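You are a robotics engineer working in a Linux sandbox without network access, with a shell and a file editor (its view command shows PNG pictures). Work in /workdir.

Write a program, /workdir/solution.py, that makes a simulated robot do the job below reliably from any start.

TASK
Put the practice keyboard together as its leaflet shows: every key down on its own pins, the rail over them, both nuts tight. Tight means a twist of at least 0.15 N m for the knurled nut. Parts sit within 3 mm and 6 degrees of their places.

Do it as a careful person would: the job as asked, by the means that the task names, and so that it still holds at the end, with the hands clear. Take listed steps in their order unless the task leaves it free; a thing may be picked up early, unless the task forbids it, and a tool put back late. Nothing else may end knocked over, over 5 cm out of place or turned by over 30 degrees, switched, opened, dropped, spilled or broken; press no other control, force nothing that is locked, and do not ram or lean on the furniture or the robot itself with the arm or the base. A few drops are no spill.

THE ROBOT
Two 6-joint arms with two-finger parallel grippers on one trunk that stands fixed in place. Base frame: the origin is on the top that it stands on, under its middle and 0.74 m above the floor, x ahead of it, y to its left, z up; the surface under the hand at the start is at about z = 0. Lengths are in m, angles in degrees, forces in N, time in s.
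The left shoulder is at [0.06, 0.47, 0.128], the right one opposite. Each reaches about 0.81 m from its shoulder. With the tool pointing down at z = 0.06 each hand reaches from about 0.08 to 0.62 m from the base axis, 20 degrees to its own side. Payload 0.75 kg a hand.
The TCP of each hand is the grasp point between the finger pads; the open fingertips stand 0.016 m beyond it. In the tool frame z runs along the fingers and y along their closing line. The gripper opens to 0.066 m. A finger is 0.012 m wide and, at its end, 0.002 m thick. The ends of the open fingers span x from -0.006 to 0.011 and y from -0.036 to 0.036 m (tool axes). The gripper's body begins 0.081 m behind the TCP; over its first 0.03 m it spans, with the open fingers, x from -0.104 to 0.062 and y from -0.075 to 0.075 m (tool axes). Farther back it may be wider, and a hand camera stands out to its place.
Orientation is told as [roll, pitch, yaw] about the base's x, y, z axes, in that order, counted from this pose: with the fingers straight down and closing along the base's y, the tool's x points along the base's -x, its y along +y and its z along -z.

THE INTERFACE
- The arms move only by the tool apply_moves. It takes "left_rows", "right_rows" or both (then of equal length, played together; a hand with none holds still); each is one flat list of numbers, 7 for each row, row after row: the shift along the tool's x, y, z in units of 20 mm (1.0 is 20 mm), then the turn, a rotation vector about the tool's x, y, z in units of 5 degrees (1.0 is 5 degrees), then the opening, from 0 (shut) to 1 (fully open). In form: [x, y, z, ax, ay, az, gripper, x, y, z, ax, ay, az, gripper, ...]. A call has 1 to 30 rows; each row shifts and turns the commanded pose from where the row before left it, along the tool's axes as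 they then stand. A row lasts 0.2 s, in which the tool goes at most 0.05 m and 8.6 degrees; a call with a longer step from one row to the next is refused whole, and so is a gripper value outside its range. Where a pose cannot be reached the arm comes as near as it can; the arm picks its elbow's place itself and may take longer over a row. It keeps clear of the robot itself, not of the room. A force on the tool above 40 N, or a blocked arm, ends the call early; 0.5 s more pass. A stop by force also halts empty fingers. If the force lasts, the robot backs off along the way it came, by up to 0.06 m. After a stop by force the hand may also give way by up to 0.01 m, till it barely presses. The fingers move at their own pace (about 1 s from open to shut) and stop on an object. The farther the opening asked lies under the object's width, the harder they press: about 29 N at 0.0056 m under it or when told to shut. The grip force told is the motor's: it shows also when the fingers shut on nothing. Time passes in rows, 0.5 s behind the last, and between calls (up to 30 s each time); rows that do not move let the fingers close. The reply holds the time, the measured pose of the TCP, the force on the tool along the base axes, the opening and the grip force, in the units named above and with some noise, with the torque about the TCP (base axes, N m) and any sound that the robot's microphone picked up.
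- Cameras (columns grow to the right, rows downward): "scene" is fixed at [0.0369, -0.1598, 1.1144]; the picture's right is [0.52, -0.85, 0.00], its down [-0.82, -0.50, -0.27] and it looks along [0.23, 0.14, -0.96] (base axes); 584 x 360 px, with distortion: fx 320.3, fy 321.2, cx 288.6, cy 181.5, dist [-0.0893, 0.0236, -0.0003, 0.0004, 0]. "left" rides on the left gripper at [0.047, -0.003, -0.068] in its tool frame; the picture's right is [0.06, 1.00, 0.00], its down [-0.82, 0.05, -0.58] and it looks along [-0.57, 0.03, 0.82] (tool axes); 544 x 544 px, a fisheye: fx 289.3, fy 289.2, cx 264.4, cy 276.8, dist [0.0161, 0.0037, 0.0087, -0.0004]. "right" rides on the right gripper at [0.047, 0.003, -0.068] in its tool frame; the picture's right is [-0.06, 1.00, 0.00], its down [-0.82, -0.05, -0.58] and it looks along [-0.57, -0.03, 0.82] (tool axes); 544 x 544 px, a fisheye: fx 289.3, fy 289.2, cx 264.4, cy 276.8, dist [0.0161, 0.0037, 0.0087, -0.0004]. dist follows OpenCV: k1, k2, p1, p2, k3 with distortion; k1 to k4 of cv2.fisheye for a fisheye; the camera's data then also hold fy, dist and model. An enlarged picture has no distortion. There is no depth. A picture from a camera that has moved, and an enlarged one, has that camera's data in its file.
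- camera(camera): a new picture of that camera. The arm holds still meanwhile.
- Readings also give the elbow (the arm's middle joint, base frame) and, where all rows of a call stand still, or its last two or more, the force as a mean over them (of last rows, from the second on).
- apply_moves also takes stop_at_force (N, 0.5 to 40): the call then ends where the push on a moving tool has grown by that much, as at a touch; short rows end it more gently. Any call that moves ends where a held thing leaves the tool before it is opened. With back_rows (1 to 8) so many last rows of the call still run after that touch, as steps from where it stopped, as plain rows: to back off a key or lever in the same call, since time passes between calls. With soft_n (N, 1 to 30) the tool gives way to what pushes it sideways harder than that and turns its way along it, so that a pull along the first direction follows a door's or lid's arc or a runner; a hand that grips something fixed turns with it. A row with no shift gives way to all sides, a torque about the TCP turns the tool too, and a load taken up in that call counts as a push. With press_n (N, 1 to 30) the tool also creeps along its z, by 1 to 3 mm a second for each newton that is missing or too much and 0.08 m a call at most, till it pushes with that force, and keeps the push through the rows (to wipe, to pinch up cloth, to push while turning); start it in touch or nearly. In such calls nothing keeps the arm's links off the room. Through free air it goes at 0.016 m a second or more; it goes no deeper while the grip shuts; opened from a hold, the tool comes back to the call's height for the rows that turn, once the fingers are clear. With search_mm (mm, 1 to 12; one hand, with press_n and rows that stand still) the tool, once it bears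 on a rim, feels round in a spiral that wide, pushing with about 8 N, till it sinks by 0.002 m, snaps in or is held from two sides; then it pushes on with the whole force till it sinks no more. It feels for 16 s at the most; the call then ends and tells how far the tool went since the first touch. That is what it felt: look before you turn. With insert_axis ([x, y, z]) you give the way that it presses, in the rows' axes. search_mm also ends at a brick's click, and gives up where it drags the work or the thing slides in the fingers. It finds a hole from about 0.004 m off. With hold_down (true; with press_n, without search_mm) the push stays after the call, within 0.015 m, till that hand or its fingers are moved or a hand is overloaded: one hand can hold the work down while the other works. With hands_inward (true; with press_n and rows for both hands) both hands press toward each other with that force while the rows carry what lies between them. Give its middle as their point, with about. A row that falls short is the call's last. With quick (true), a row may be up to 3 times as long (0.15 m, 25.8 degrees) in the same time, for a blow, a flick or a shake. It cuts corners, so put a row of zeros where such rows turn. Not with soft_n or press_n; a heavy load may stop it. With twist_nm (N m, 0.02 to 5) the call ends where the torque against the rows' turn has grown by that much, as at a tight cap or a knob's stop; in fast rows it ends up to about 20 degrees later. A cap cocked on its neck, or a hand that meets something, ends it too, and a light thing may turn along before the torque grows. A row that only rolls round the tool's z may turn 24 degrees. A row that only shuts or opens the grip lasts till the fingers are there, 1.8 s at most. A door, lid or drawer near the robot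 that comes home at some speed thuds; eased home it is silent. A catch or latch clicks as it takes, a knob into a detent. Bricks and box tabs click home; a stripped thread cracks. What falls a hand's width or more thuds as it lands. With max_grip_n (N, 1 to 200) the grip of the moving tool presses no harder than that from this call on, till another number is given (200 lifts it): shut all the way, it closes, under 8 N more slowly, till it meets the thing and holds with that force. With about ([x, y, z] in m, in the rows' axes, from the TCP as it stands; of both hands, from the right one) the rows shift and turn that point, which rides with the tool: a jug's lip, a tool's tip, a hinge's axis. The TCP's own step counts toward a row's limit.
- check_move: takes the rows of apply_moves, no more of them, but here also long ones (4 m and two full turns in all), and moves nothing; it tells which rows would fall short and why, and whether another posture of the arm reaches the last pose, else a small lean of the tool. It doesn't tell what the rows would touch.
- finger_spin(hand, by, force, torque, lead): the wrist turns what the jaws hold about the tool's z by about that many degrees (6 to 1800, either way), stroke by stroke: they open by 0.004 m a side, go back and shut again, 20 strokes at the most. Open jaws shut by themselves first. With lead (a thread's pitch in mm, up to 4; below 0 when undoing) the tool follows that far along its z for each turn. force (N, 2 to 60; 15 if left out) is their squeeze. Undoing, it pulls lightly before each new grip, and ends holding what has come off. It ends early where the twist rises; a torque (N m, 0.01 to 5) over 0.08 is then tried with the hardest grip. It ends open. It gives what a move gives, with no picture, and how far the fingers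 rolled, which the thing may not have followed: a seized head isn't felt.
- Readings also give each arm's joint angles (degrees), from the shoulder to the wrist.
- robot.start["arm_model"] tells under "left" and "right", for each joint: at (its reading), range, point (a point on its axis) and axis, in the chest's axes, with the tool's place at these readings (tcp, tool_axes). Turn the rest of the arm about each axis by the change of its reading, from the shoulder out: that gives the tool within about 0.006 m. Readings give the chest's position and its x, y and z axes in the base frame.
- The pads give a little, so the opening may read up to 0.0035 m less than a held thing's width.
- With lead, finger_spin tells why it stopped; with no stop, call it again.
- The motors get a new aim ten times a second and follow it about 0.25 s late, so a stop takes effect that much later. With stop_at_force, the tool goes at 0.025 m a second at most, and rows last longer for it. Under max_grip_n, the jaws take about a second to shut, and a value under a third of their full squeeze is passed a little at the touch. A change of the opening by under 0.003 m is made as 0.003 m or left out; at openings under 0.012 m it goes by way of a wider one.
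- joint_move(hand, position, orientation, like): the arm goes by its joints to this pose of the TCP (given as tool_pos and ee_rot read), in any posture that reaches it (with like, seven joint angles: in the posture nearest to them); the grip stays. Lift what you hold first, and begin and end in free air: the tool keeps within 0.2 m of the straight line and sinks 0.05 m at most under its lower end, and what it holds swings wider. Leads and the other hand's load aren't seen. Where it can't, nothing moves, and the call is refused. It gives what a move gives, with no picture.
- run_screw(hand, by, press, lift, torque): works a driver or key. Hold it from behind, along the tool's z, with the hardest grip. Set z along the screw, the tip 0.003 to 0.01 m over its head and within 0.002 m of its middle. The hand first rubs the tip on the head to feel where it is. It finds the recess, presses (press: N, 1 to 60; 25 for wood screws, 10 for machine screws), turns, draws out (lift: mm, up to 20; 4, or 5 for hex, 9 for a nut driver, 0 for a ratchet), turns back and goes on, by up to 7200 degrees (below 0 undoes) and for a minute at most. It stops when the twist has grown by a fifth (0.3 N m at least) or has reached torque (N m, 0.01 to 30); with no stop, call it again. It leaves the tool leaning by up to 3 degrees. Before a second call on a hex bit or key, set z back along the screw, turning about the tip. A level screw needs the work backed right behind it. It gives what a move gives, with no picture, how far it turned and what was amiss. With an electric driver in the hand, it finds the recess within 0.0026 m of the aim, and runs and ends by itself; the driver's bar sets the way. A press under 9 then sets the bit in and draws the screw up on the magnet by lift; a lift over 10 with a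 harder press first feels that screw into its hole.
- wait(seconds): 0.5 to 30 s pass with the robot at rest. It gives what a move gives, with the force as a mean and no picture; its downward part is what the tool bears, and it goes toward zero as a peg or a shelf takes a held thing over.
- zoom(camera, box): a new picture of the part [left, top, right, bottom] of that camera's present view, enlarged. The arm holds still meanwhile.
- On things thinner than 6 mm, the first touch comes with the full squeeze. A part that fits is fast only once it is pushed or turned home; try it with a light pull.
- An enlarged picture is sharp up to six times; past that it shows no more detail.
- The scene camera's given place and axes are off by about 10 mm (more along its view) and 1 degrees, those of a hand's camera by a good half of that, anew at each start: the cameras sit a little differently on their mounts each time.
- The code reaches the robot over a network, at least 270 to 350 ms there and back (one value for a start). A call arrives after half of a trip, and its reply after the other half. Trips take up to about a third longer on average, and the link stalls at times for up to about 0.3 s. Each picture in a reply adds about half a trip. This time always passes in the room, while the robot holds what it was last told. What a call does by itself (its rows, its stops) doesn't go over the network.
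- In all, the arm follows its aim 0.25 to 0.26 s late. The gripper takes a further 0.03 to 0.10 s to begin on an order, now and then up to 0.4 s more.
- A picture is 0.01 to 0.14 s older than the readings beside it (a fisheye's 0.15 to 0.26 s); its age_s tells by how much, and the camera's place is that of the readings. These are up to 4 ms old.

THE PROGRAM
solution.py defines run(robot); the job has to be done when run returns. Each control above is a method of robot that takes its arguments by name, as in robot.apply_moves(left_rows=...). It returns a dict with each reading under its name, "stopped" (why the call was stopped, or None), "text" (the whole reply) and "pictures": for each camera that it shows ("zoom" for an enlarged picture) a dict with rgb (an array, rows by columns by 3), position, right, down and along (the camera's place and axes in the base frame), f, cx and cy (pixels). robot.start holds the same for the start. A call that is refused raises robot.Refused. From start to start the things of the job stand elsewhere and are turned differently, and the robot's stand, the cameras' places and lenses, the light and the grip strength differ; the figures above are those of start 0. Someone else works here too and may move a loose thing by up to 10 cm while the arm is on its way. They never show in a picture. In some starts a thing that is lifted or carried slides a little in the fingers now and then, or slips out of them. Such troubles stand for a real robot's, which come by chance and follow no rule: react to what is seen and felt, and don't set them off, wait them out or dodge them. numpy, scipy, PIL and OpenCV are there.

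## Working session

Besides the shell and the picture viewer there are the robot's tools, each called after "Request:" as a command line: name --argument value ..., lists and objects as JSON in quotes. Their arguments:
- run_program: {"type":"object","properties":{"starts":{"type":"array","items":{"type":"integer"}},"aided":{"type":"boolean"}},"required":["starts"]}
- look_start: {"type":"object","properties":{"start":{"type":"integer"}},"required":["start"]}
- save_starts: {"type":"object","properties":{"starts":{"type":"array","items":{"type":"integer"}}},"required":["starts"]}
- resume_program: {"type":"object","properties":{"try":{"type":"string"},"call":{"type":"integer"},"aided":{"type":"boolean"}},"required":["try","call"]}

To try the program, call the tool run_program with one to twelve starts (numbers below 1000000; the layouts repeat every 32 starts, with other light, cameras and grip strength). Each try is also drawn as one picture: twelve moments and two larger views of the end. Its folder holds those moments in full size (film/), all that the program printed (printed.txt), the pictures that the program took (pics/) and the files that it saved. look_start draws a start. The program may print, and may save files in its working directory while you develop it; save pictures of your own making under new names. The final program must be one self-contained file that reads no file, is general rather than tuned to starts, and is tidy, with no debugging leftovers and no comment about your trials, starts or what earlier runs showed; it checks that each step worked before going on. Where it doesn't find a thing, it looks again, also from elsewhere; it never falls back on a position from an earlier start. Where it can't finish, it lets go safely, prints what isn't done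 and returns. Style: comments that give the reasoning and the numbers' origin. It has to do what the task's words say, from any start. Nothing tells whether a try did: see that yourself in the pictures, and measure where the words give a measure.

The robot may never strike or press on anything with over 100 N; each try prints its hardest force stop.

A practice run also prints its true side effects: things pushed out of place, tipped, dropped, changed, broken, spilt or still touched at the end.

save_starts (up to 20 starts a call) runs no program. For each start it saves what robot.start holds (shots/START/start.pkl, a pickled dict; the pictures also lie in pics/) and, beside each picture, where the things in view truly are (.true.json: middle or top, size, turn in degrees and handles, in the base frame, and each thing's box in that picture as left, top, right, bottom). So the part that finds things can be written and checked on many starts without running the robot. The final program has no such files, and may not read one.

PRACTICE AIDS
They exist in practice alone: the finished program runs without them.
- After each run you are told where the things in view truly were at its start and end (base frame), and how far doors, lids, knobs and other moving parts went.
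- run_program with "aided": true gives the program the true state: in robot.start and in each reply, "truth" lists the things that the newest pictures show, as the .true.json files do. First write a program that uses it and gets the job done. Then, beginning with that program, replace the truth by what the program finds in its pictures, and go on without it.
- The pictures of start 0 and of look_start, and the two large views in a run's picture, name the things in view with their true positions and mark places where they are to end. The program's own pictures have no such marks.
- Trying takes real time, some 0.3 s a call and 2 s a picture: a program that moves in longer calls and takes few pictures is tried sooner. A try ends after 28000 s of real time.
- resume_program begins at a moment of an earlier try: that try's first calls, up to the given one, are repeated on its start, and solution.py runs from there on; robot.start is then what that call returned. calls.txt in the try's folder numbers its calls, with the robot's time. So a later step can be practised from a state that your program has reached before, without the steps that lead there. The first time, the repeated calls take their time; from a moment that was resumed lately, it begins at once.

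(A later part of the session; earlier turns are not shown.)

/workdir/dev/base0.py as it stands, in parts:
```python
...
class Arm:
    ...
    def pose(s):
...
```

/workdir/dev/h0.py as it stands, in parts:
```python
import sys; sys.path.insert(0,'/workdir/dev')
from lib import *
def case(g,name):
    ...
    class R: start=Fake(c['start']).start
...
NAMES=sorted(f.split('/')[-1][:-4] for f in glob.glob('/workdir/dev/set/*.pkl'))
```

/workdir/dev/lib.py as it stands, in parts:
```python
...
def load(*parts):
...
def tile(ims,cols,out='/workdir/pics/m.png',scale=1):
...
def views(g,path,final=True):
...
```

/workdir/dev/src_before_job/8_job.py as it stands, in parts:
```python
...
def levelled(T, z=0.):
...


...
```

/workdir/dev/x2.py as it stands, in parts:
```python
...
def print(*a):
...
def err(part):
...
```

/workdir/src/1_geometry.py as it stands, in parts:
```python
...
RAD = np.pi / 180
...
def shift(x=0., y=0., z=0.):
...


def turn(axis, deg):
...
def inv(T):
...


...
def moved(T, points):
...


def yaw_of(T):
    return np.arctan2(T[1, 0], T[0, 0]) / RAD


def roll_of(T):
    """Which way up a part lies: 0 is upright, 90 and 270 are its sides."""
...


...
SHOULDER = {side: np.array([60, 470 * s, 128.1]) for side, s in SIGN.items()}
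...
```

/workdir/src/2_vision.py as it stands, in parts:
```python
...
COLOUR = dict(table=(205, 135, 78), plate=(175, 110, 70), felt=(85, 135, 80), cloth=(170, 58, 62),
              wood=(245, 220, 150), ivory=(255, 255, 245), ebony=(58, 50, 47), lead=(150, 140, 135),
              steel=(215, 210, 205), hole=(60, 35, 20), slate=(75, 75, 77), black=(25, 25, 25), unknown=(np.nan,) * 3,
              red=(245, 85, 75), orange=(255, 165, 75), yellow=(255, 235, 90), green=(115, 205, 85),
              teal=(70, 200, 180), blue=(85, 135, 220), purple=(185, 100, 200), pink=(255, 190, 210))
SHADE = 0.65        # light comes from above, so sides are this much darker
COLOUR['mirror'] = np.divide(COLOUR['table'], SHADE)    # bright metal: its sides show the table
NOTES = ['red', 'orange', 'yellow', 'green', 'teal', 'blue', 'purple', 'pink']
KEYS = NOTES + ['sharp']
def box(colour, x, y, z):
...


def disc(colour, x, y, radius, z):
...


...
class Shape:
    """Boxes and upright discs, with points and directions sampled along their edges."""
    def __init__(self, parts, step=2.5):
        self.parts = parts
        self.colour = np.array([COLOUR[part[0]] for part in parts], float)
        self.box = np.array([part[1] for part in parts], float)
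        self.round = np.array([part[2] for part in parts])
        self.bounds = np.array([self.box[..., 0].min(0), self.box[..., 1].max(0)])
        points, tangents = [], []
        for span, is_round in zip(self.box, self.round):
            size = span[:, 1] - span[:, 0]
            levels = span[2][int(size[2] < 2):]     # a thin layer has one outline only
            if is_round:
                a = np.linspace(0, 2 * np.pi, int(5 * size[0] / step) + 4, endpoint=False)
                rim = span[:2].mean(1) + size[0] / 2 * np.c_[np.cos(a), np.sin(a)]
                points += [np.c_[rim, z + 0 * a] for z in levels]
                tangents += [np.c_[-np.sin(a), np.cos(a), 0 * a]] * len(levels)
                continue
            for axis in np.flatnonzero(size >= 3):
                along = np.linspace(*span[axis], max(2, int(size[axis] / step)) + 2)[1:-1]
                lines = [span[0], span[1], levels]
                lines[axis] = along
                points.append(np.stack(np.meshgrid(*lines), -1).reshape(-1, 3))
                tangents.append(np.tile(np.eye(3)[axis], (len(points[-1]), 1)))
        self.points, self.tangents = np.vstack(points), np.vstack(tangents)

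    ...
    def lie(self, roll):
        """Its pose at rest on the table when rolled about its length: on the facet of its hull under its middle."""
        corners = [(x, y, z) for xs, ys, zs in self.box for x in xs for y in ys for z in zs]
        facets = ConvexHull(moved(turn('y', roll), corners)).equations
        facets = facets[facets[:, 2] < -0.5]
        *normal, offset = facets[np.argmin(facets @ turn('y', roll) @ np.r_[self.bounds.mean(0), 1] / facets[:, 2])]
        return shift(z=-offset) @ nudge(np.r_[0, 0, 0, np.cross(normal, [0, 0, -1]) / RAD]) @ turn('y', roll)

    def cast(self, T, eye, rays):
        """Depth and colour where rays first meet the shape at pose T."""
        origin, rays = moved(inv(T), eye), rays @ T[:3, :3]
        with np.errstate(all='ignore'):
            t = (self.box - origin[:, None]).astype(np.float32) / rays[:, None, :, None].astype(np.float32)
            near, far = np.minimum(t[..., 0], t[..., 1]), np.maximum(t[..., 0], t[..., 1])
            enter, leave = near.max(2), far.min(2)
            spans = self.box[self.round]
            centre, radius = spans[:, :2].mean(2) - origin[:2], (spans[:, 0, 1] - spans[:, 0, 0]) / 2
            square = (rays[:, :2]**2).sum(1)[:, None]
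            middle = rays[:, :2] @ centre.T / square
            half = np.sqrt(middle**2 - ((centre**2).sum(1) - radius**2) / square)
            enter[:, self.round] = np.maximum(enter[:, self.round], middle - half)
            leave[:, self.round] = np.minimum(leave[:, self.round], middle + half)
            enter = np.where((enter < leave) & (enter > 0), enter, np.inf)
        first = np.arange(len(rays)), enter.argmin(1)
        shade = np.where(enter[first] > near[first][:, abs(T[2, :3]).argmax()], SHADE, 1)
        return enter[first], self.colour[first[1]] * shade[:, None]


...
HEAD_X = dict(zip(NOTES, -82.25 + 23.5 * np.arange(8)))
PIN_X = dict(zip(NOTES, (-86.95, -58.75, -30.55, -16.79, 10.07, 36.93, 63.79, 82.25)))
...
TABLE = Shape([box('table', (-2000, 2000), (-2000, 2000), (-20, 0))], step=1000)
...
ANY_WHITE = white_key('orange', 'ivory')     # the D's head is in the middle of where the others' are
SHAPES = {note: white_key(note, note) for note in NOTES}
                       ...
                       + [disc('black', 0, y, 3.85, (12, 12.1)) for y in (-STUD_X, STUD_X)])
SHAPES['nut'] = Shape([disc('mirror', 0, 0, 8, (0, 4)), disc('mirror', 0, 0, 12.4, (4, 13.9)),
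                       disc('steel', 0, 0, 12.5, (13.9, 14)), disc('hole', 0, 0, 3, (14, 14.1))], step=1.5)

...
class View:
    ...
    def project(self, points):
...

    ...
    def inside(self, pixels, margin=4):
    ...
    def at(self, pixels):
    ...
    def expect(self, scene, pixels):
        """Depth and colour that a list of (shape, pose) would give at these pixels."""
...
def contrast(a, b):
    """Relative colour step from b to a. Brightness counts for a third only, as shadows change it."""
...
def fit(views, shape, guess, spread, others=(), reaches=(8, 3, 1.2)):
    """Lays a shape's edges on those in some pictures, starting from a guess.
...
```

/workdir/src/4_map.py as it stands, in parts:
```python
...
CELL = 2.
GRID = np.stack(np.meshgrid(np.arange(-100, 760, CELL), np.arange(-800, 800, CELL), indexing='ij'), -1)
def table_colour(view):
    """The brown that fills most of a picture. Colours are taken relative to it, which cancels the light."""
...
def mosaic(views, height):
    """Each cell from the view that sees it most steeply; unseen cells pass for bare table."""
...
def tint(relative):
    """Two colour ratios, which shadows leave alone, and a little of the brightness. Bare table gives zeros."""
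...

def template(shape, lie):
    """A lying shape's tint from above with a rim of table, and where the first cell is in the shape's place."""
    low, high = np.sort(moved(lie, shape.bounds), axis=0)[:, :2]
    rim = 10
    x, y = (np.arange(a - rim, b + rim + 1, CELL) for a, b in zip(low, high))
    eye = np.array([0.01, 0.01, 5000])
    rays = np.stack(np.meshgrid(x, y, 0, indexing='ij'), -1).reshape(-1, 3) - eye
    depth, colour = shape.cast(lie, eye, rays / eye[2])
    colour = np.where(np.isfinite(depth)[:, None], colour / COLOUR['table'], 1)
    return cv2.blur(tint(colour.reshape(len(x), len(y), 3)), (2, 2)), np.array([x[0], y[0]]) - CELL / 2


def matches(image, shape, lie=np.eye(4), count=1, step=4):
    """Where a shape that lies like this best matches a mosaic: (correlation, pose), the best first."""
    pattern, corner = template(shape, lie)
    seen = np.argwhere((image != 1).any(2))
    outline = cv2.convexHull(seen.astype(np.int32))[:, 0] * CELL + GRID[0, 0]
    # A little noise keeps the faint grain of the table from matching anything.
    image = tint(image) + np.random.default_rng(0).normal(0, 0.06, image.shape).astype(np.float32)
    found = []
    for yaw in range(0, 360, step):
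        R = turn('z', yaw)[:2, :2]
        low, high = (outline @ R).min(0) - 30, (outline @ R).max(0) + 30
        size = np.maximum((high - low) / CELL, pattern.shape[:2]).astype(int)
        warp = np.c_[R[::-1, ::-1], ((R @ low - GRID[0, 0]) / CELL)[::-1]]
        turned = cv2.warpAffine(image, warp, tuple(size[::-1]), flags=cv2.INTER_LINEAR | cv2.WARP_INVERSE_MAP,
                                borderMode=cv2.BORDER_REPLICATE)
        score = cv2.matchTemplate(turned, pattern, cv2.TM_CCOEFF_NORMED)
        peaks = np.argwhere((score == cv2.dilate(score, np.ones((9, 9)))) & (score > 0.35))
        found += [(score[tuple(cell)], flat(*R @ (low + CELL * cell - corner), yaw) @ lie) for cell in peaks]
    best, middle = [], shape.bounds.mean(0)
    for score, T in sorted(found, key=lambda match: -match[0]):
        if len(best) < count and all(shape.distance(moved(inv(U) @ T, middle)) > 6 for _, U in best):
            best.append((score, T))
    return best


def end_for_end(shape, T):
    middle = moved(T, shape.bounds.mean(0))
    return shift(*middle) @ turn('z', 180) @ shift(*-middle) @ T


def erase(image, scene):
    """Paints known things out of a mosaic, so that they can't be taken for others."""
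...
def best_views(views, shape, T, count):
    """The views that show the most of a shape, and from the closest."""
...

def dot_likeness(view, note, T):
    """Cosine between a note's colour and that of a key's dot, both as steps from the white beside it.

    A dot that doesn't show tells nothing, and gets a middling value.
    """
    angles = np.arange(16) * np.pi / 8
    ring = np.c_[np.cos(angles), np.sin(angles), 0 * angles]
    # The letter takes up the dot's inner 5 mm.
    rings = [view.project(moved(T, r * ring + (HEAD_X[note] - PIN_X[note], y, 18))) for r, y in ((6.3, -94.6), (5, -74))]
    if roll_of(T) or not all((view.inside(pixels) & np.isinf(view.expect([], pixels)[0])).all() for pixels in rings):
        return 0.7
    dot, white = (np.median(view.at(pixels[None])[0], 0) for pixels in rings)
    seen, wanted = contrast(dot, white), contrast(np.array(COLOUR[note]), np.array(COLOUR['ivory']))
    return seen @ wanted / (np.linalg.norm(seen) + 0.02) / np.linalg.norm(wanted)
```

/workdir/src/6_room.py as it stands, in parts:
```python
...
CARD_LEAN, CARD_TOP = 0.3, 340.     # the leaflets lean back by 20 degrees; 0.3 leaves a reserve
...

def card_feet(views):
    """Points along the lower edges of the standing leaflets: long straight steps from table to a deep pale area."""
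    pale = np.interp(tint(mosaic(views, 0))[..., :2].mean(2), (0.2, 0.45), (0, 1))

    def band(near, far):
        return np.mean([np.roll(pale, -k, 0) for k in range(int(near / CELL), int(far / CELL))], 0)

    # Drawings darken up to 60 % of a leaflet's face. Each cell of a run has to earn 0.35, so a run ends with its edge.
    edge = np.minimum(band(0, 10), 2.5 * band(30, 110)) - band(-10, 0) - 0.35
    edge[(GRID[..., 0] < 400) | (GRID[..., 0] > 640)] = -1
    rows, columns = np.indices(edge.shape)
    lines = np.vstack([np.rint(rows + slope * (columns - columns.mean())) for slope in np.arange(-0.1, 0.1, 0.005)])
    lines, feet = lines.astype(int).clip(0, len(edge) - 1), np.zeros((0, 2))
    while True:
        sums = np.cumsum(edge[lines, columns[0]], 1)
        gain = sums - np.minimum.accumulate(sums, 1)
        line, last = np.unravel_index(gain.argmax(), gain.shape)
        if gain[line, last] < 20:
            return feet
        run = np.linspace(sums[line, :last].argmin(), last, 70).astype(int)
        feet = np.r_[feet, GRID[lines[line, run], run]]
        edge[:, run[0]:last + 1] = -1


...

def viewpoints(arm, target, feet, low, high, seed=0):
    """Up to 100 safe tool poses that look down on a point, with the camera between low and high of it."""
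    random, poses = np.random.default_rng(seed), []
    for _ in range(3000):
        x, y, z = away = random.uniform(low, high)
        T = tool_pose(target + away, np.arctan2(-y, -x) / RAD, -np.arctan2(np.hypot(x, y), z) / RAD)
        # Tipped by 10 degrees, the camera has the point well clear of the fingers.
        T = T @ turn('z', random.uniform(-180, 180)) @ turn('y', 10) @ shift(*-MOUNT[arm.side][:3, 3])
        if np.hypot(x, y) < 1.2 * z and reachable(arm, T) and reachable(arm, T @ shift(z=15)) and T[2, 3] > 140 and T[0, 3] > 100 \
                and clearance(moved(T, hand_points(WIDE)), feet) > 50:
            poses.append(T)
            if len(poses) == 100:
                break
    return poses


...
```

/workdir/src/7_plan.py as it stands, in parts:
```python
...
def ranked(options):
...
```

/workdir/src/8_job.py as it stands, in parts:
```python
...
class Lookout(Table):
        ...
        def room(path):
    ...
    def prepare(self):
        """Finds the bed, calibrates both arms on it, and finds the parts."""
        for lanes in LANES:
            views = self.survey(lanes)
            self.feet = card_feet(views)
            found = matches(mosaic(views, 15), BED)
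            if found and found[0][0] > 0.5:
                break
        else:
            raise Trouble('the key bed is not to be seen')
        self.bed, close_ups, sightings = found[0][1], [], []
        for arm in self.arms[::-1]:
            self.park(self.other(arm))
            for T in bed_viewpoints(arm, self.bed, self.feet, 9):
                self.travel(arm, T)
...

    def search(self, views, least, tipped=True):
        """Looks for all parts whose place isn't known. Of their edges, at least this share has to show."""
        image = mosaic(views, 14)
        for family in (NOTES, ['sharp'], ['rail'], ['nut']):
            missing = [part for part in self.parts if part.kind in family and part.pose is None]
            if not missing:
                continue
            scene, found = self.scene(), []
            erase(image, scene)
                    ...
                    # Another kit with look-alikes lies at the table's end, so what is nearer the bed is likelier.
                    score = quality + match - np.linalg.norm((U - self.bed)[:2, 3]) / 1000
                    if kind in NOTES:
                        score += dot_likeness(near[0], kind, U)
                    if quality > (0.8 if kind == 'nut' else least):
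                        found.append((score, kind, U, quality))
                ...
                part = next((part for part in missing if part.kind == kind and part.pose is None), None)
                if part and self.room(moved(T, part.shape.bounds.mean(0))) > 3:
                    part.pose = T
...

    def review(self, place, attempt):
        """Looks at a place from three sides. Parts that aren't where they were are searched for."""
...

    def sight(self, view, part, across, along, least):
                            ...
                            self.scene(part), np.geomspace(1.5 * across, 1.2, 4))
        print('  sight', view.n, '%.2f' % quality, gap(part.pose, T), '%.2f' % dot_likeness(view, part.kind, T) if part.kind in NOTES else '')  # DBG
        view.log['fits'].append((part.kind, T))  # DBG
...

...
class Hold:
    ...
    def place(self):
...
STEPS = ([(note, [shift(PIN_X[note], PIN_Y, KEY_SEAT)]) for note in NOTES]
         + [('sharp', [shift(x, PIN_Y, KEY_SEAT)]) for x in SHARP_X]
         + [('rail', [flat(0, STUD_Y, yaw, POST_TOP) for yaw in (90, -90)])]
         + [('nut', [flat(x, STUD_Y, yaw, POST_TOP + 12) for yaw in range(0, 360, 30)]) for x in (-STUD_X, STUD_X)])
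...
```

```bash
cd /workdir; cp -r src dev/src_023; cat > /tmp/ed.py <<'E'
def sub(f,*pairs):
    import glob
    f=glob.glob(f'/workdir/src/{f}*')[0]; s=open(f).read()
    for a,b in zip(pairs[::2],pairs[1::2]):
        assert s.count(a)==1,(f,s.count(a),a[:70])
        s=s.replace(a,b)
    open(f,'w').write(s)
def cut(f,a,b,new):
    import glob
    f=glob.glob(f'/workdir/src/{f}*')[0]; s=open(f).read()
    assert s.count(a)==1,(f,s.count(a),a[:70]); i=s.index(a); j=s.index(b,i+1) if b else len(s)
    open(f,'w').write(s[:i]+new+s[j:])
E
cp /tmp/ed.py dev/ed.py; cat > /tmp/e1.py <<'E'
import sys; sys.path.insert(0,'/workdir/dev')
from ed import *
sub(2,"""COLOUR['mirror'] = np.divide(COLOUR['table'], SHADE)    # bright metal: its sides show the table
""","",
"steel=(215, 210, 205), hole=(60, 35, 20), slate=(75, 75, 77), black=(25, 25, 25), unknown=(np.nan,) * 3,",
"steel=(215, 210, 205), chrome=(215, 210, 205), hole=(60, 35, 20), slate=(75, 75, 77),\n              black=(25, 25, 25), unknown=(np.nan,) * 3,",
"""        self.box = np.array([part[1]""","""        # Chrome sides mirror the table.
        self.shaded = np.where([[part[0] == 'chrome'] for part in parts], COLOUR['table'], SHADE * self.colour)
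        self.box = np.array([part[1]""",
"""        points, tangents = [], []
""","""        self.middle, self.size = self.bounds.mean(0), self.bounds[1] - self.bounds[0]
        points, tangents = [], []
""",
"""        first = np.arange(len(rays)), enter.argmin(1)
        shade = np.where(enter[first] > near[first][:, abs(T[2, :3]).argmax()], SHADE, 1)
        return enter[first], self.colour[first[1]] * shade[:, None]
""","""            first = enter.argmin(1)
            depth, near = (a[np.arange(len(rays)), first] for a in (enter, near))
            outward = (origin + depth[:, None] * rays - self.box[first].mean(2)) * [1, 1, 0]
            normal = np.where(depth[:, None] > near.max(1, keepdims=True), unit(outward),
                              -np.sign(rays) * np.eye(3)[near.argmax(1)])
        return depth, np.where(normal @ T[2, :3, None] > 0.5, self.colour[first], self.shaded[first])
""",
"""SHAPES['nut'] = Shape([disc('mirror', 0, 0, 8, (0, 4)), disc('mirror', 0, 0, 12.4, (4, 13.9)),
                       disc('steel', 0, 0, 12.5, (13.9, 14)), disc('hole', 0, 0, 3, (14, 14.1))], step=1.5)""",
"""SHAPES['nut'] = Shape([disc('chrome', 0, 0, 8, (0, 4)), disc('chrome', 0, 0, 12.5, (4, 14)),
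                       disc('hole', 0, 0, 3, (-0.1, 14.1))], step=1.5)""",
"np.r_[self.bounds.mean(0), 1]","np.r_[self.middle, 1]")
sub(1,"def yaw_of(T):","""def unit(vectors):
    return vectors / np.linalg.norm(vectors, axis=-1, keepdims=True)


def yaw_of(T):""")
sub(4,'''def template(shape, lie):
    """A lying shape's tint from above with a rim of table, and where the first cell is in the shape's place."""
    low, high = np.sort(moved(lie, shape.bounds), axis=0)[:, :2]
''','''def template(shape):
    """A shape's tint from above with a rim of table, and where the first cell is in the shape's frame."""
    low, high = shape.bounds[:, :2]
''',"shape.cast(lie, eye","shape.cast(np.eye(4), eye",
'''def matches(image, shape, lie=np.eye(4), count=1, step=4):
    """Where a shape that lies like this best matches a mosaic: (correlation, pose), the best first."""
    pattern, corner = template(shape, lie)''','''def matches(image, shape, count=1, step=4):
    """Where an upright shape best matches a mosaic: (correlation, pose), the best first."""
    pattern, corner = template(shape)''',
"yaw) @ lie) for cell","yaw)) for cell",
"    best, middle = [], shape.bounds.mean(0)\n","    best = []\n","moved(inv(U) @ T, middle)","moved(inv(U) @ T, shape.middle)",
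"middle = moved(T, shape.bounds.mean(0))","middle = moved(T, shape.middle)")
cut(4,"def dot_likeness(","NONE" and None,'''def dot_likeness(views, note, T):
    """Cosine between a note's colour and that of a key's dot, both as steps from the white beside it.

    A dot that doesn't show tells nothing, and gets a middling value.
    """
    angles = np.arange(16) * np.pi / 8
    ring, x = np.c_[np.cos(angles), np.sin(angles), 0 * angles], HEAD_X[note] - PIN_X[note]
    # The letter takes up the dot's inner 5 mm.
    rings = moved(T, [6.3 * ring + (x, -94.6, 18), 5 * ring + (x, -74, 18)])
    for view in sorted(views, key=lambda view: np.linalg.norm(view.pose[:3, 3] - rings[0, 0])):
        pixels = view.project(rings)
        if (unit(view.pose[:3, 3] - rings[0, 0]) @ T[:3, 2] > 0.45 and view.inside(pixels).all()
                and np.isinf(view.expect([], pixels.reshape(-1, 2))[0]).all()):
            seen = contrast(*np.median(view.at(pixels), 1))
            return seen @ unit(contrast(np.array(COLOUR[note]), np.array(COLOUR['ivory']))) / (np.linalg.norm(seen) + 0.02)
    return 0.7


# ---------------------------------------------------------------- finding things that lie anyhow

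def unexplained(view, scene, shape):
    """For every second pixel: how much better a shape's colours suit it than the known scene's (-1 to 1), and depth."""
    pixels = np.stack(np.meshgrid(*[np.arange(0., n, 2) for n in view.size]), -1)
    depth, colour = view.expect(scene + [(TABLE, np.eye(4))], pixels.reshape(-1, 2))
    seen = tint(view.at(pixels) / table_colour(view))
    known = tint(np.nan_to_num(colour / COLOUR['table'], nan=1).reshape(seen.shape))
    # The known scene may be off by two pixels.
    misfit = np.min([np.linalg.norm(seen - np.roll(known, off, (0, 1)), axis=2) for off in product((-1, 0, 1), repeat=2)], 0)
    palette = shape.colour[np.ptp(shape.box[:, :2], axis=2).max(1) > 20]
    palette = tint(np.r_[palette, SHADE * palette][None] / COLOUR['table'])
    gain = np.clip((misfit - np.linalg.norm(seen[:, :, None] - palette, axis=3).min(2)) / 0.3, -1, 1)
    gain = cv2.GaussianBlur(gain, (0, 0), 1.5)
    # What is wider than any part (a leaflet, the room) tells nothing.
    wide = cv2.morphologyEx(gain, cv2.MORPH_OPEN, cv2.getStructuringElement(cv2.MORPH_ELLIPSE, (25, 25)))
    return gain - np.maximum(wide, 0), depth.reshape(gain.shape)


def axes(views, scene, shape, allowed, count):
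    """Frames whose y lies along a stretch as long as the shape that all views show as unexplained."""
    maps, random = [unexplained(view, scene, shape) for view in views], np.random.default_rng(0)

    def evidence(points):
        total, seen = 0, 0
        for view, (gain, depth) in zip(views, maps):
            pixels = view.project(points)
            cells = tuple(np.moveaxis(np.clip(pixels / 2, 0, view.size // 2 - 1).round().astype(int), -1, 0)[::-1])
            shows = view.inside(pixels) & (np.linalg.norm(points - view.pose[:3, 3], axis=-1) < np.minimum(depth[cells] - 4, 450))
            total, seen = total + shows * gain[cells], seen + shows
        return total / np.maximum(seen, 3)

    seeds = np.zeros((0, 3))
    for view, (gain, _) in zip(views, maps):
        rays = view.rays(2. * random.permutation(np.argwhere(gain > 0.2)).repeat(4, 0)[:30000, ::-1])
        points = view.pose[:3, 3] + rays * (random.uniform(4, 85, (len(rays), 1)) - view.pose[2, 3]) / rays[:, 2:]
        points = points[evidence(points) > 0.2]
        seeds = np.r_[seeds, points[allowed(points)]]
    length, found = shape.size[1], []
    while len(found) < count and len(seeds):
        # Lines through pairs of seeds are bred for a few rounds: the best 40 get 25 jittered offspring each.
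        middle, other = random.choice(seeds, (2, 5000))
        way = other - middle + random.normal(0, 1, middle.shape)
        middle = middle + way / 2 * (length > 50)
        for spread in (6, 4, 3, 2, 1, 0):
            way = unit(way)
            line = middle[:, None] + np.linspace(-0.48, 0.48, 21)[:, None] * length * way[:, None]
            score = evidence(line)
            for T in found:
                score[(abs(moved(inv(T), line)) < (14, length / 2 + 10, 14)).all(-1)] = 0
            score = score.mean(1) - (line[..., 2].min(1) < 4) - (abs(way[:, 2]) > 0.4)
            middle, way = (a[np.argsort(-score)[:40]].repeat(25, 0) for a in (middle, way))
            middle += spread * (random.normal(0, 0.6, way.shape) + way * random.normal(0, length / 60, (len(way), 1)))
            way += random.normal(0, spread / length, way.shape)
        x, y, z = way[0]
        found.append(shift(*middle[0]) @ turn('z', np.arctan2(-x, y) / RAD) @ turn('x', np.arcsin(z) / RAD))
        seeds = seeds[(abs(moved(inv(found[-1]), seeds)) > (18, length / 2 + 10, 18)).any(1)]
    return found
''')
cut(6,"def card_feet(","def viewpoints(",'''def card_feet(image):
    """Points along the lower edges of the standing leaflets: long straight steps from table to a deep pale area."""
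    pale = np.interp(tint(image)[..., :2].mean(2), (0.2, 0.45), (0, 1))

    def band(near, far):
        return np.mean([np.roll(pale, -k, 0) for k in range(int(near / CELL), int(far / CELL))], 0)

    # Drawings darken up to 60 % of a leaflet's face. Each cell of a run has to earn 0.35, so a run ends with its edge.
    far_side = (GRID[:, 0, 0] >= 400) & (GRID[:, 0, 0] <= 640)
    edge = (np.minimum(band(0, 10), 2.5 * band(30, 110)) - band(-10, 0) - 0.35)[far_side]
    edge[[0, -1]] = -1
    rows, columns = np.indices(edge.shape)
    lines = np.vstack([np.rint(rows + slope * (columns - columns.mean())).clip(0, len(edge) - 1).astype(np.int16)
                       for slope in np.arange(-0.1, 0.1, 0.005)])
    feet = np.zeros((0, 2))
    for _ in range(6):
        sums = np.cumsum(edge[lines, columns[0]], 1)
        gain = sums - np.minimum.accumulate(sums, 1)
        line, last = np.unravel_index(gain.argmax(), gain.shape)
        if gain[line, last] > 20:
            run = np.linspace(sums[line, :last].argmin(), last, 70).astype(int)
            feet = np.r_[feet, GRID[far_side][lines[line, run], run]]
            edge[:, run[0]:last + 1] = -1
    return feet


def clearances(points, feet):
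    """How far each point is from the leaflets, the robot's mast and the feet of its arms."""
    mast = np.hypot(points[:, 0], points[:, 1]) - np.where(points[:, 2] < 90, 50, 30)
    stands = np.hypot(points[:, 0] - SHOULDER['left'][0], abs(points[:, 1]) - SHOULDER['left'][1]) - 90
    ahead = feet[:, 0] + CARD_LEAN * points[:, 2:] - points[:, :1]
    cards = np.hypot(np.maximum(ahead, 0), points[:, 1:2] - feet[:, 1]).min(1, initial=np.inf)
    return np.min([mast, stands, np.where(points[:, 2] < CARD_TOP, cards, np.inf)], 0)


def clearance(points, feet):
    return clearances(points, feet).min()


''')
sub(8,"""            self.feet = card_feet(views)
            found""","""            self.feet = card_feet(mosaic(views, 0))
            found""","""        self.feet = card_feet(views)
        self.search(views, 0.4, tipped=False)
""","""        self.search(views)
        image = mosaic(views, 0)
        erase(image, self.scene())      # a key before a pale background would pass for a leaflet's foot
        self.feet = card_feet(image)
""")
cut(8,"    def search(self","    def review(",'''    def missing(self, kinds=SHAPES):
        return [part for part in self.parts if part.kind in kinds and part.pose is None]

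    def claim(self, kind, T):
        """Gives a missing part of this kind that pose, unless something known is there. Returns the part."""
        for part in self.missing([kind]):
            if self.room(moved(T, part.shape.middle)) > 3:
                part.pose = T
                print('  found', kind, T[:3, 3], round(yaw_of(T)), roll_of(T), err(part))  # DBG
                return part
        return None

    def search(self, views):
        """Looks for the missing parts among what stands upright on the table."""
        image = mosaic(views, 14)
        for family in (NOTES, ['sharp'], ['rail'], ['nut']):
            kinds = [part.kind for part in self.missing(family)]
            if not kinds:
                continue
            scene, found = self.scene(), []
            erase(image, scene)
            shape = SHAPES[kinds[0]] if len(set(kinds)) == 1 else ANY_WHITE
            guesses = matches(image, shape, len(kinds) + 4, 360 if family == ['nut'] else 4)
            if family[0] in KEYS:   # a key's two ends look much alike in a mosaic
                guesses += [(match, end_for_end(shape, T)) for match, T in guesses]
            for match, T in guesses:
                near = best_views(views, shape, T, 2)
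                T, quality, *_ = fit(near, shape, T, (6, 8, 1.5, 0.5, 0.5, 3), scene, (10, 5, 2.5, 1.2))
                for kind in set(kinds) if quality > 0.2 else ():
                    U, quality, *_ = fit(near[:1], SHAPES[kind], T, (3, 3, 1.5, 0.5, 0.5, 1.5), scene, (6, 2.5, 1.2))
                    # Another kit with look-alikes lies at the table's end, so what is nearer the bed is likelier.
                    score = quality + match - np.linalg.norm((U - self.bed)[:2, 3]) / 1000
                    if quality > (0.8 if kind == 'nut' else 0.4):
                        found.append((-score - (dot_likeness(near, kind, U) if kind in NOTES else 0), kind, U))
            for _, kind, T in ranked(found):
                self.claim(kind, levelled(T))

    def candidates(self, views, kind, place, reach):
        """(cost, kind, pose) for the ways in which a part that has fallen or been moved may lie near a place."""
        def allowed(points):
            return (np.linalg.norm((points - place)[:, :2], axis=1) < reach) & (clearances(points, self.feet) > 5)

        shape, scene = SHAPES[kind], self.scene()
        guesses = [(self.bed @ seats[0] @ shift(z=5), False) for name, seats in STEPS if name == kind]
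        for axis in axes(views, scene, shape, allowed, 6 if kind == 'nut' else 3):
            turns = product((0, 180), range(0, 360, 30))
            if kind == 'nut':
                axis, turns = shift(*axis[:3, 3]), [(0, 0), (0, 180), *product(range(0, 360, 30), [90])]
            for yaw, roll in turns:
                # The axis runs through the stick, or through the bright top of a nut.
                T = axis @ turn('z', yaw) @ shift(z=-6 * (kind == 'nut')) @ turn('y', roll) @ shift(0, -shape.middle[1], -8)
                guesses.append((T, False))
                if roll % 90 == 0 and axis[2, 3] < 24:
                    guesses.append((levelled(T @ turn('y', -roll)) @ shape.lie(roll), True))
        for T, lying in guesses:
            near = best_views(views, shape, T, 3)
            spread = (6, 8, 2, 0.5, 0.5, 3) if lying else (6, 8, 6, 3, 10, 3)
            T, quality, _, count = fit(near, shape, T, spread, scene, (10, 5, 2.5, 1.2))
            dot = dot_likeness(near, kind, T) if kind in NOTES else 0.7
            yield kind, T, lying, quality, count, dot

''')
E
python3 /tmp/e1.py; sed -i 's/dot_likeness(view, part.kind, T)/dot_likeness([view], part.kind, T)/g; s/shape.bounds.mean(0)/shape.middle/g' src/8_job.py
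cat > /tmp/t.py <<'E'
import sys; sys.path.insert(0,'/workdir/dev')
from lib import *
load(1,2,3,4,5,6,7)
import re
# extra cases: the nut on its side
for r,n,ns in (('023_start107',163,[163,238,280]),('023_start107',196,range(185,203))):
    A,V=views(globals(),'runs/'+r); S=pickle.load(open(f'runs/{r}/states.pkl','rb')); s=[s for s in S if s['n']<=185][-1]; grp=[V[i] for i in ns]
    print([(p[0],p[1] is None) for p in s['parts']][-3:],[v.tag for v in grp][:2])
    pickle.dump(dict(start=107,views=[(v.arm.side,{**v.log['pic'],'rgb':v.rgb.astype(np.uint8)},v.q,v.arm.errors,v.log['width']) for v in grp],bed=s['bed'],feet=s['feet'],parts=s['parts'],lost=[('nut',np.array([459.,-556,12]),90,-92)]),open(f'dev/set/023_107_{n}.pkl','wb'))
E
python3 /tmp/t.py; rm dev/set/023_107_185.pkl
cat > dev/h3.py <<'E'
import sys; sys.path.insert(0,'/workdir/dev')
from h0 import *
load(1,2,3,4,5,6,7,8)
ALL=[]; names=[n for n in NAMES if any(a in n for a in sys.argv[2:])][int(sys.argv[1])::2]
for name in names:
    job,V,lost=case(globals(),name); V=V[:3] if len(V)<7 and '103' not in name and '105_170' not in name else V
    for kind,c,tilt,yaw in lost[:2]:
        if tilt==0 and c[2]<16 and '021' in name and name[-2:] not in ('45','57'): continue
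        t0=time.time(); shape=SHAPES[kind]; R=[]
        for _,T,lying,q,n,dot in job.candidates(V,kind,c+[60,60,0],280 if len(V)<7 else 900):
            e=np.linalg.norm(moved(T,shape.middle)-c); tl=np.degrees(np.arccos(np.clip(T[2,2],-1,1)))
            R.append((lying,q,n,dot,e,tl-tilt,(yaw_of(T)-yaw+180)%360-180,T))
        ALL.append((name,kind,tilt,R))
pickle.dump(ALL,open(f'/tmp/h3_{sys.argv[1]}.pkl','wb'))
E
export OMP_NUM_THREADS=1 OPENBLAS_NUM_THREADS=1; time (python3 dev/h3.py 0 02 & python3 dev/h3.py 1 02; wait)
```

```text
[('rail', False), ('nut', False), ('nut', True)] ['nut', 'nut']
[('rail', False), ('nut', False), ('nut', True)] ['nut', 'nut']
Still running in the background as job /tmp/bash_jobs.1000/e05bac68f4fa (pid 3339).
```

```bash
cd /workdir; cat > dev/h4.py <<'E'
import pickle,numpy as np,sys
ALL=sorted(pickle.load(open('/tmp/h3_0.pkl','rb'))+pickle.load(open('/tmp/h3_1.pkl','rb')),key=lambda a:a[0])
def ok(kind,tilt,r): return r[4]<11 and abs(r[5])<20 and (kind in('nut','rail') or 55<tilt<125 or abs(r[6])<20)
def sc(r,a,b,c,d): return r[1]+a*r[0]+b*np.log(r[2]+1)+c*min(r[3],d)
best=[]
for a in (0,.03,.06,.1):
  for b in (0,.1,.2,.3,.45):
    for c in (0,.2,.4):
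      for d in (.5,1):
        best.append((sum(ok(k,t,max(R,key=lambda r:sc(r,a,b,c,d))) for n,k,t,R in ALL if k!='nut'),a,b,c,d))
best.sort(reverse=True); print(sum(k!='nut' for _,k,_,_ in ALL),best[:12])
P=eval(sys.argv[1]) if len(sys.argv)>1 else best[0][1:]
f=lambda r:'%s q%.2f n%d d%.1f e%.0f t%.0f y%.0f'%('L' if r[0] else 'G',*r[1:7])
for n,k,t,R in ALL:
    r=max(R,key=lambda r:sc(r,*P)); good=[x for x in R if ok(k,t,x)]
    if not ok(k,t,r) or k=='nut' or r[1]<.55: print(n,k,t,'OK ' if ok(k,t,r) else 'BAD',f(r),'| good:',f(max(good,key=lambda r:sc(r,*P))) if good else None, '| wrong:',f(max([x for x in R if not ok(k,t,x)],key=lambda r:sc(r,*P))))
E
sleep 120; cat /tmp/bash_jobs.1000/e05bac68f4fa/stderr | tail -5
```

```text
real	10m0.421s
user	12m49.898s
sys	0m3.013s
```

```bash
cd /workdir; python3 dev/h4.py
```

```text
40 [(np.int64(34), 0.1, 0.45, 0.4, 1), (np.int64(34), 0.1, 0.45, 0.4, 0.5), (np.int64(34), 0.1, 0.45, 0.2, 1), (np.int64(34), 0.1, 0.45, 0.2, 0.5), (np.int64(34), 0.1, 0.3, 0.4, 1), (np.int64(34), 0.1, 0.3, 0.2, 1), (np.int64(34), 0.06, 0.45, 0.4, 1), (np.int64(34), 0.06, 0.45, 0.4, 0.5), (np.int64(34), 0.06, 0.45, 0.2, 1), (np.int64(34), 0.06, 0.45, 0.2, 0.5), (np.int64(34), 0.06, 0.3, 0.4, 1), (np.int64(34), 0.06, 0.3, 0.2, 1)]
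021_65_45 nut 0 BAD L q0.12 n462 d0.7 e66 t180 y-97 | good: None | wrong: L q0.12 n462 d0.7 e66 t180 y-97
021_75_56 yellow 179 BAD G q0.72 n863 d0.7 e16 t-53 y179 | good: L q0.46 n936 d0.7 e5 t0 y0 | wrong: G q0.72 n863 d0.7 e16 t-53 y179
021_77_45 nut 180 BAD G q0.13 n507 d0.7 e150 t-7 y-167 | good: None | wrong: G q0.13 n507 d0.7 e150 t-7 y-167
021_80_51 sharp 90 OK  L q0.51 n831 d0.7 e3 t0 y-6 | good: L q0.51 n831 d0.7 e3 t0 y-6 | wrong: G q0.59 n577 d0.7 e7 t65 y2
021_87_45 nut 0 BAD L q0.39 n277 d0.7 e86 t90 y-130 | good: None | wrong: L q0.39 n277 d0.7 e86 t90 y-130
021_93_45 nut 0 BAD L q0.11 n487 d0.7 e141 t180 y-157 | good: None | wrong: L q0.11 n487 d0.7 e141 t180 y-157
021_94_45 nut 0 OK  L q0.98 n369 d0.7 e10 t0 y-53 | good: L q0.98 n369 d0.7 e10 t0 y-53 | wrong: L q0.70 n488 d0.7 e10 t180 y127
023_100_99 sharp 0 BAD G q0.41 n799 d0.7 e60 t96 y-56 | good: None | wrong: G q0.41 n799 d0.7 e60 t96 y-56
023_103_145 sharp 73 BAD G q0.56 n542 d0.7 e45 t-69 y29 | good: None | wrong: G q0.56 n542 d0.7 e45 t-69 y29
023_104_96 pink 179 BAD G q0.80 n838 d0.7 e8 t-0 y-180 | good: G q0.81 n822 d0.7 e8 t0 y0 | wrong: G q0.80 n838 d0.7 e8 t-0 y-180
023_105_170 nut 175 BAD G q0.49 n235 d0.7 e312 t-59 y-46 | good: None | wrong: G q0.49 n235 d0.7 e312 t-59 y-46
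023_107_163 nut 90 BAD G q0.16 n499 d0.7 e210 t85 y-88 | good: None | wrong: G q0.16 n499 d0.7 e210 t85 y-88
023_107_196 nut 90 BAD L q0.11 n487 d0.7 e375 t90 y-88 | good: None | wrong: L q0.11 n487 d0.7 e375 t90 y-88
023_108_100 blue 83 BAD G q0.63 n825 d0.7 e32 t85 y100 | good: G q0.44 n1086 d0.7 e3 t0 y-3 | wrong: G q0.63 n825 d0.7 e32 t85 y100
023_108_100 purple 11 BAD G q0.49 n1012 d0.7 e28 t82 y-57 | good: None | wrong: G q0.49 n1012 d0.7 e28 t82 y-57
023_97_62 teal 92 OK  G q0.54 n876 d0.7 e6 t3 y-25 | good: G q0.54 n876 d0.7 e6 t3 y-25 | wrong: G q0.44 n1036 d0.7 e47 t17 y75
023_98_164 nut 0 OK  G q0.72 n371 d0.7 e2 t0 y2 | good: G q0.72 n371 d0.7 e2 t0 y2 | wrong: G q0.47 n495 d0.7 e3 t178 y-178
```

```bash
cd /workdir; cat > dev/h2.py <<'E'
import sys; sys.path.insert(0,'/workdir/dev')
from h0 import *
load(1,2,3,4,5,6,7,8)
ims=[]
for name in sys.argv[1:]:
    name,_,k=name.partition(':'); job,V,lost=case(globals(),name); kind,c=lost[int(k or 0)][:2]; shape=SHAPES[kind]
    F=axes(V[:3],job.scene(),shape,lambda p:(np.linalg.norm((p-c-[60,60,0])[:,:2],axis=1)<280)&(clearances(p,job.feet)>5),6 if kind=='nut' else 3)
    print(name,c,[T[:3,3].round() for T in F])
    for v in V[:3]:
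        g,_=unexplained(v,job.scene(),shape); a=cv2.resize(v.rgb,(320,320),interpolation=cv2.INTER_AREA); g=cv2.resize(g,(320,320))
        b=np.dstack([np.clip(g,0,1)*255,np.clip(g,0,1)*255,np.clip(-g,0,1)*120]).astype(np.uint8).copy()
        L=shape.size[1]
        for T,col in zip(F,((255,0,0),(0,255,0),(0,255,255))*2): cv2.polylines(b,[(v.project(moved(T,[(0,y,0) for y in np.linspace(-L/2,L/2,9)]))*320/544).astype(np.int32)],False,col,2)
        for im in a,b: cv2.circle(im,tuple((v.project(c)*320/544).astype(int).tolist()),15,(255,0,255),1)
        ims+=[a,b]
tile(ims,6)
E
python3 dev/h2.py 021_77_45 021_93_45 023_107_163 021_75_56
```

```text
021_77_45 [ 527. -317.    7.] [array([ 693., -286.,   47.]), array([ 634., -249.,   86.]), array([ 487., -185.,   88.]), array([ 509., -190.,   72.]), array([ 527., -148.,   42.]), array([ 669., -226.,   74.])]
021_93_45 [ 413. -120.    7.] [array([ 538., -215.,   37.]), array([ 534., -211.,   51.]), array([ 536., -215.,   15.]), array([ 536., -162.,   27.]), array([ 526., -202.,   67.]), array([ 517., -153.,   50.])]
023_107_163 [ 459. -556.   12.] [array([ 696., -503.,   48.]), array([ 681., -504.,   58.]), array([ 666., -506.,   71.]), array([ 682., -475.,   55.]), array([ 508., -429.,   36.]), array([ 651., -511.,   83.])]
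021_75_56 [275.  50.   9.] [array([265.,  59.,  21.]), array([257.,  65.,  36.]), array([ 441., -141.,   72.])]
```

View /workdir/pics/m.png

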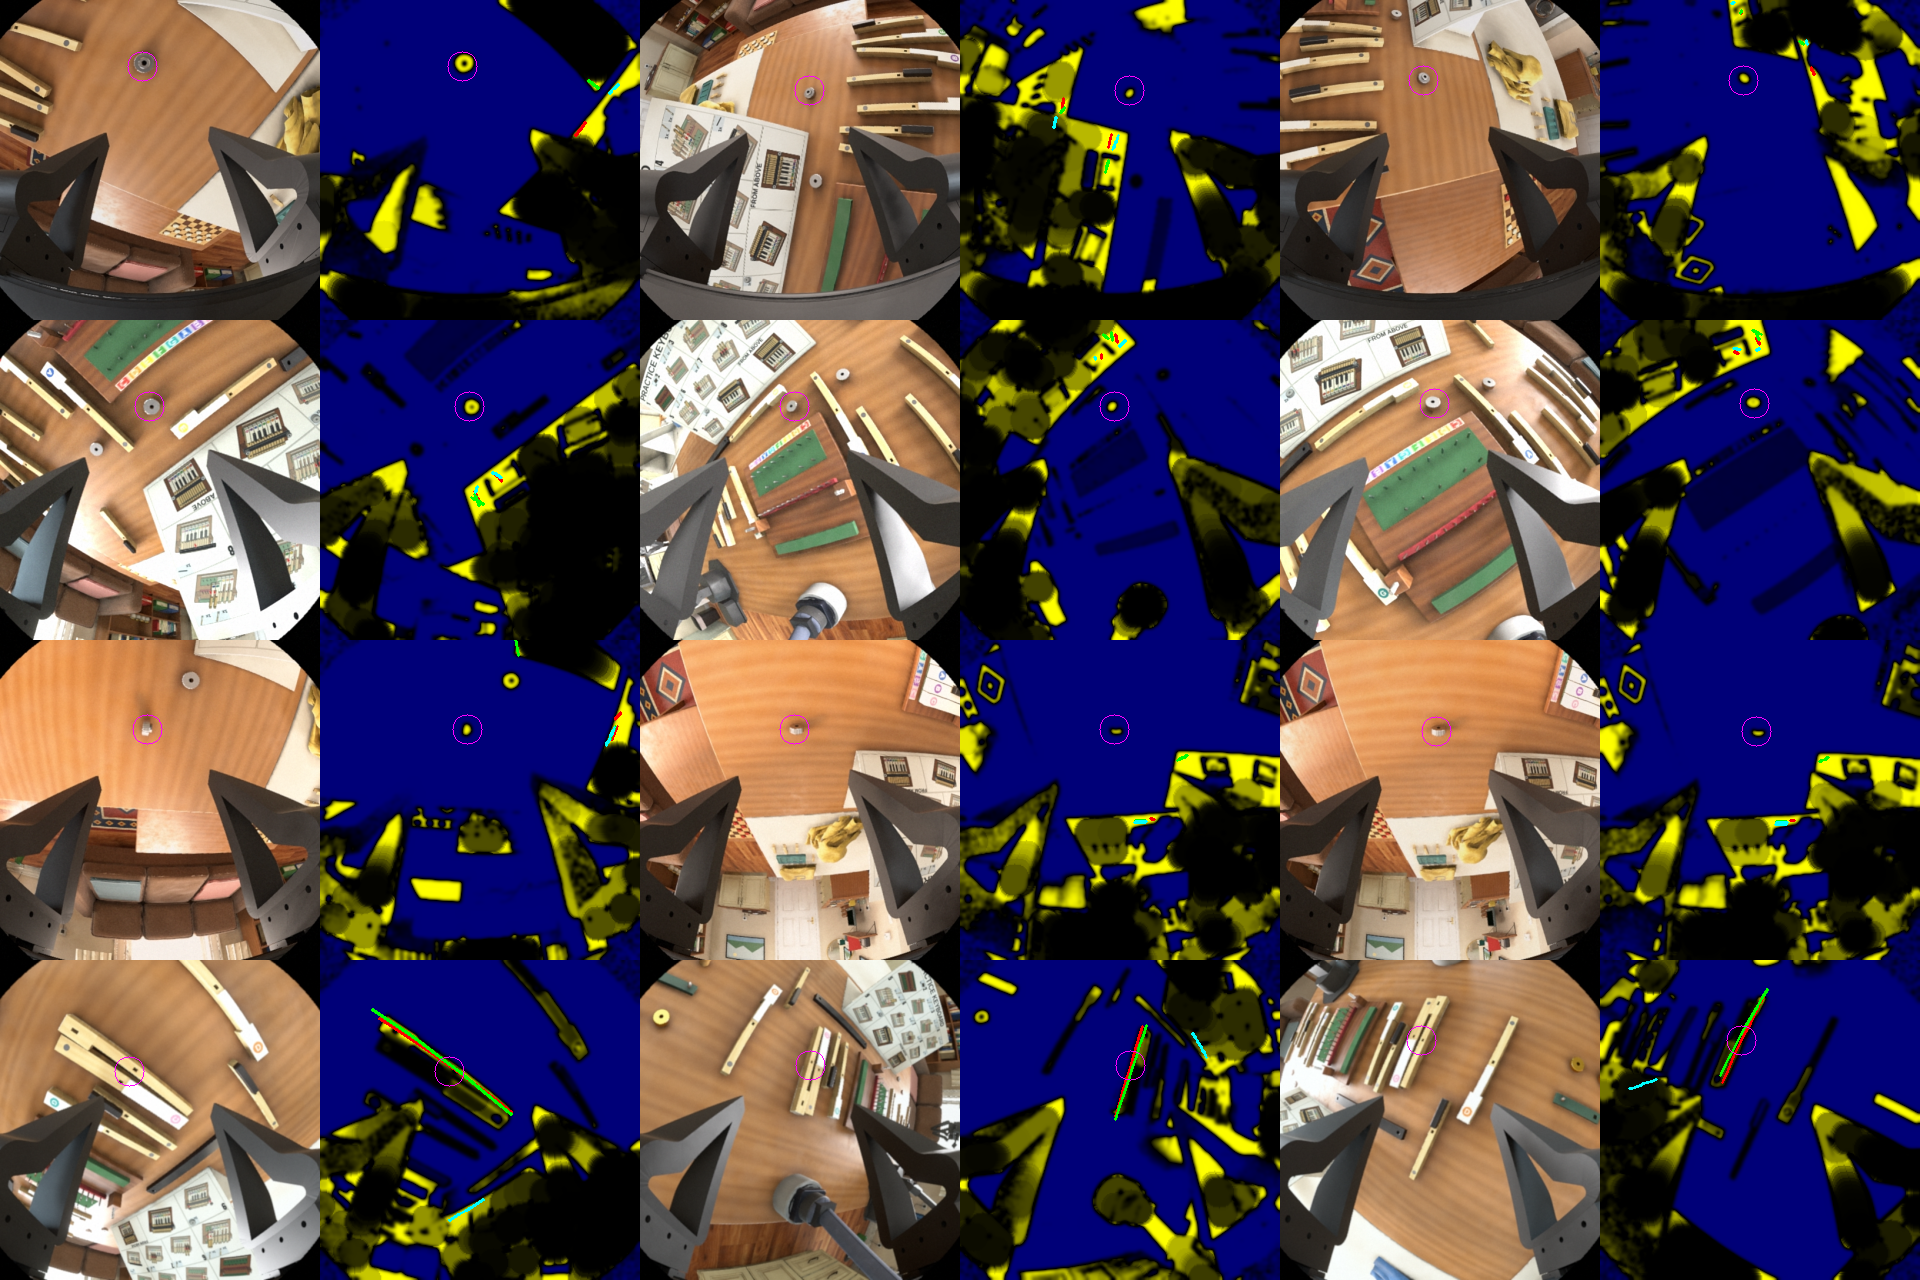

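```bash
cd /workdir; cat > /tmp/e1.py <<'E'
import sys; sys.path.insert(0,'/workdir/dev')
from ed import *
cut(4,"    # What is wider than any part","def axes(",'''    # A patch far larger than the shape (a leaflet, the room) tells nothing. A stick fills a third of this window.
    crowd = cv2.blur(np.maximum(gain, 0), (41, 41)) * (1.4 if shape.size[1] > 50 else 3.5)
    return np.minimum(gain, np.maximum(gain - crowd, 0)), depth.reshape(gain.shape)


''')
sub(4,"length, found = shape.size[1], []","length, found = shape.size[1] - 10, []","np.linspace(-0.48, 0.48, 21)","np.linspace(-0.5, 0.5, 21)")
E
python3 /tmp/e1.py; cat > dev/h1.py <<'E'
import sys; sys.path.insert(0,'/workdir/dev')
from h0 import *
load(1,2,3,4,5,6,7,8)
for name in NAMES[int(sys.argv[1])::2]:
    job,V,lost=case(globals(),name); out=[]; V=V[:3] if len(V)<7 and '103' not in name and '105_170' not in name else V
    for kind,c,tilt,yaw in lost[:2]:
        F=axes(V,job.scene(),SHAPES[kind],lambda p:(np.linalg.norm((p-c-[60,60,0])[:,:2],axis=1)<(280 if len(V)<7 else 900))&(clearances(p,job.feet)>5),4)
        d=[moved(inv(T),c) for T in F]; 
        if not d: print(name,kind,'NONE'); continue
        e=[np.linalg.norm(x*[1,.4,.7]) for x in d]; i=next((i for i in range(len(e)) if e[i]<10),int(np.argmin(e)))
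        if i or e[i]>10 or kind=='nut': print(name,f'{kind} z{c[2]:.0f} t{tilt} #{i} {np.round(d[i]).astype(int)}')
E
export OMP_NUM_THREADS=1 OPENBLAS_NUM_THREADS=1; python3 dev/h1.py 0 > /tmp/a.txt & python3 dev/h1.py 1 > /tmp/b.txt; wait; sort /tmp/a.txt /tmp/b.txt
```

```text
021_65_45 nut z7 t0 #0 [-2  5 -7]
021_75_56 yellow z9 t179 #0 [-10  -7 -13]
021_77_45 nut z7 t180 #0 [8 2 1]
021_87_45 nut z7 t0 #0 [ -5  -1 -10]
021_93_45 nut z7 t0 #0 [ 2 -6 -9]
021_94_45 nut z7 t0 #0 [-10   7  -5]
022_96_52 orange z13 t36 #1 [0 8 1]
023_100_99 sharp z38 t0 #1 [ 1 -8 -1]
023_101_88 pink z55 t20 #1 [ 6  2 -3]
023_102_39 sharp z6 t90 #1 [-2  4 -4]
023_103_145 sharp z55 t73 #1 [ -9 -12  10]
023_104_96 pink z9 t179 #0 [11  4  0]
023_105_170 nut z40 t175 #0 [ 5 -9 -6]
023_107_163 nut z12 t90 #0 [-2  5 -8]
023_107_196 nut z12 t90 #3 [-105  919   65]
023_108_100 purple z42 t11 #1 [-7 -3 -5]
023_97_62 teal z43 t92 #1 [ 3  5 -3]
023_98_164 nut z74 t0 #0 [-4 -2 -4]
```

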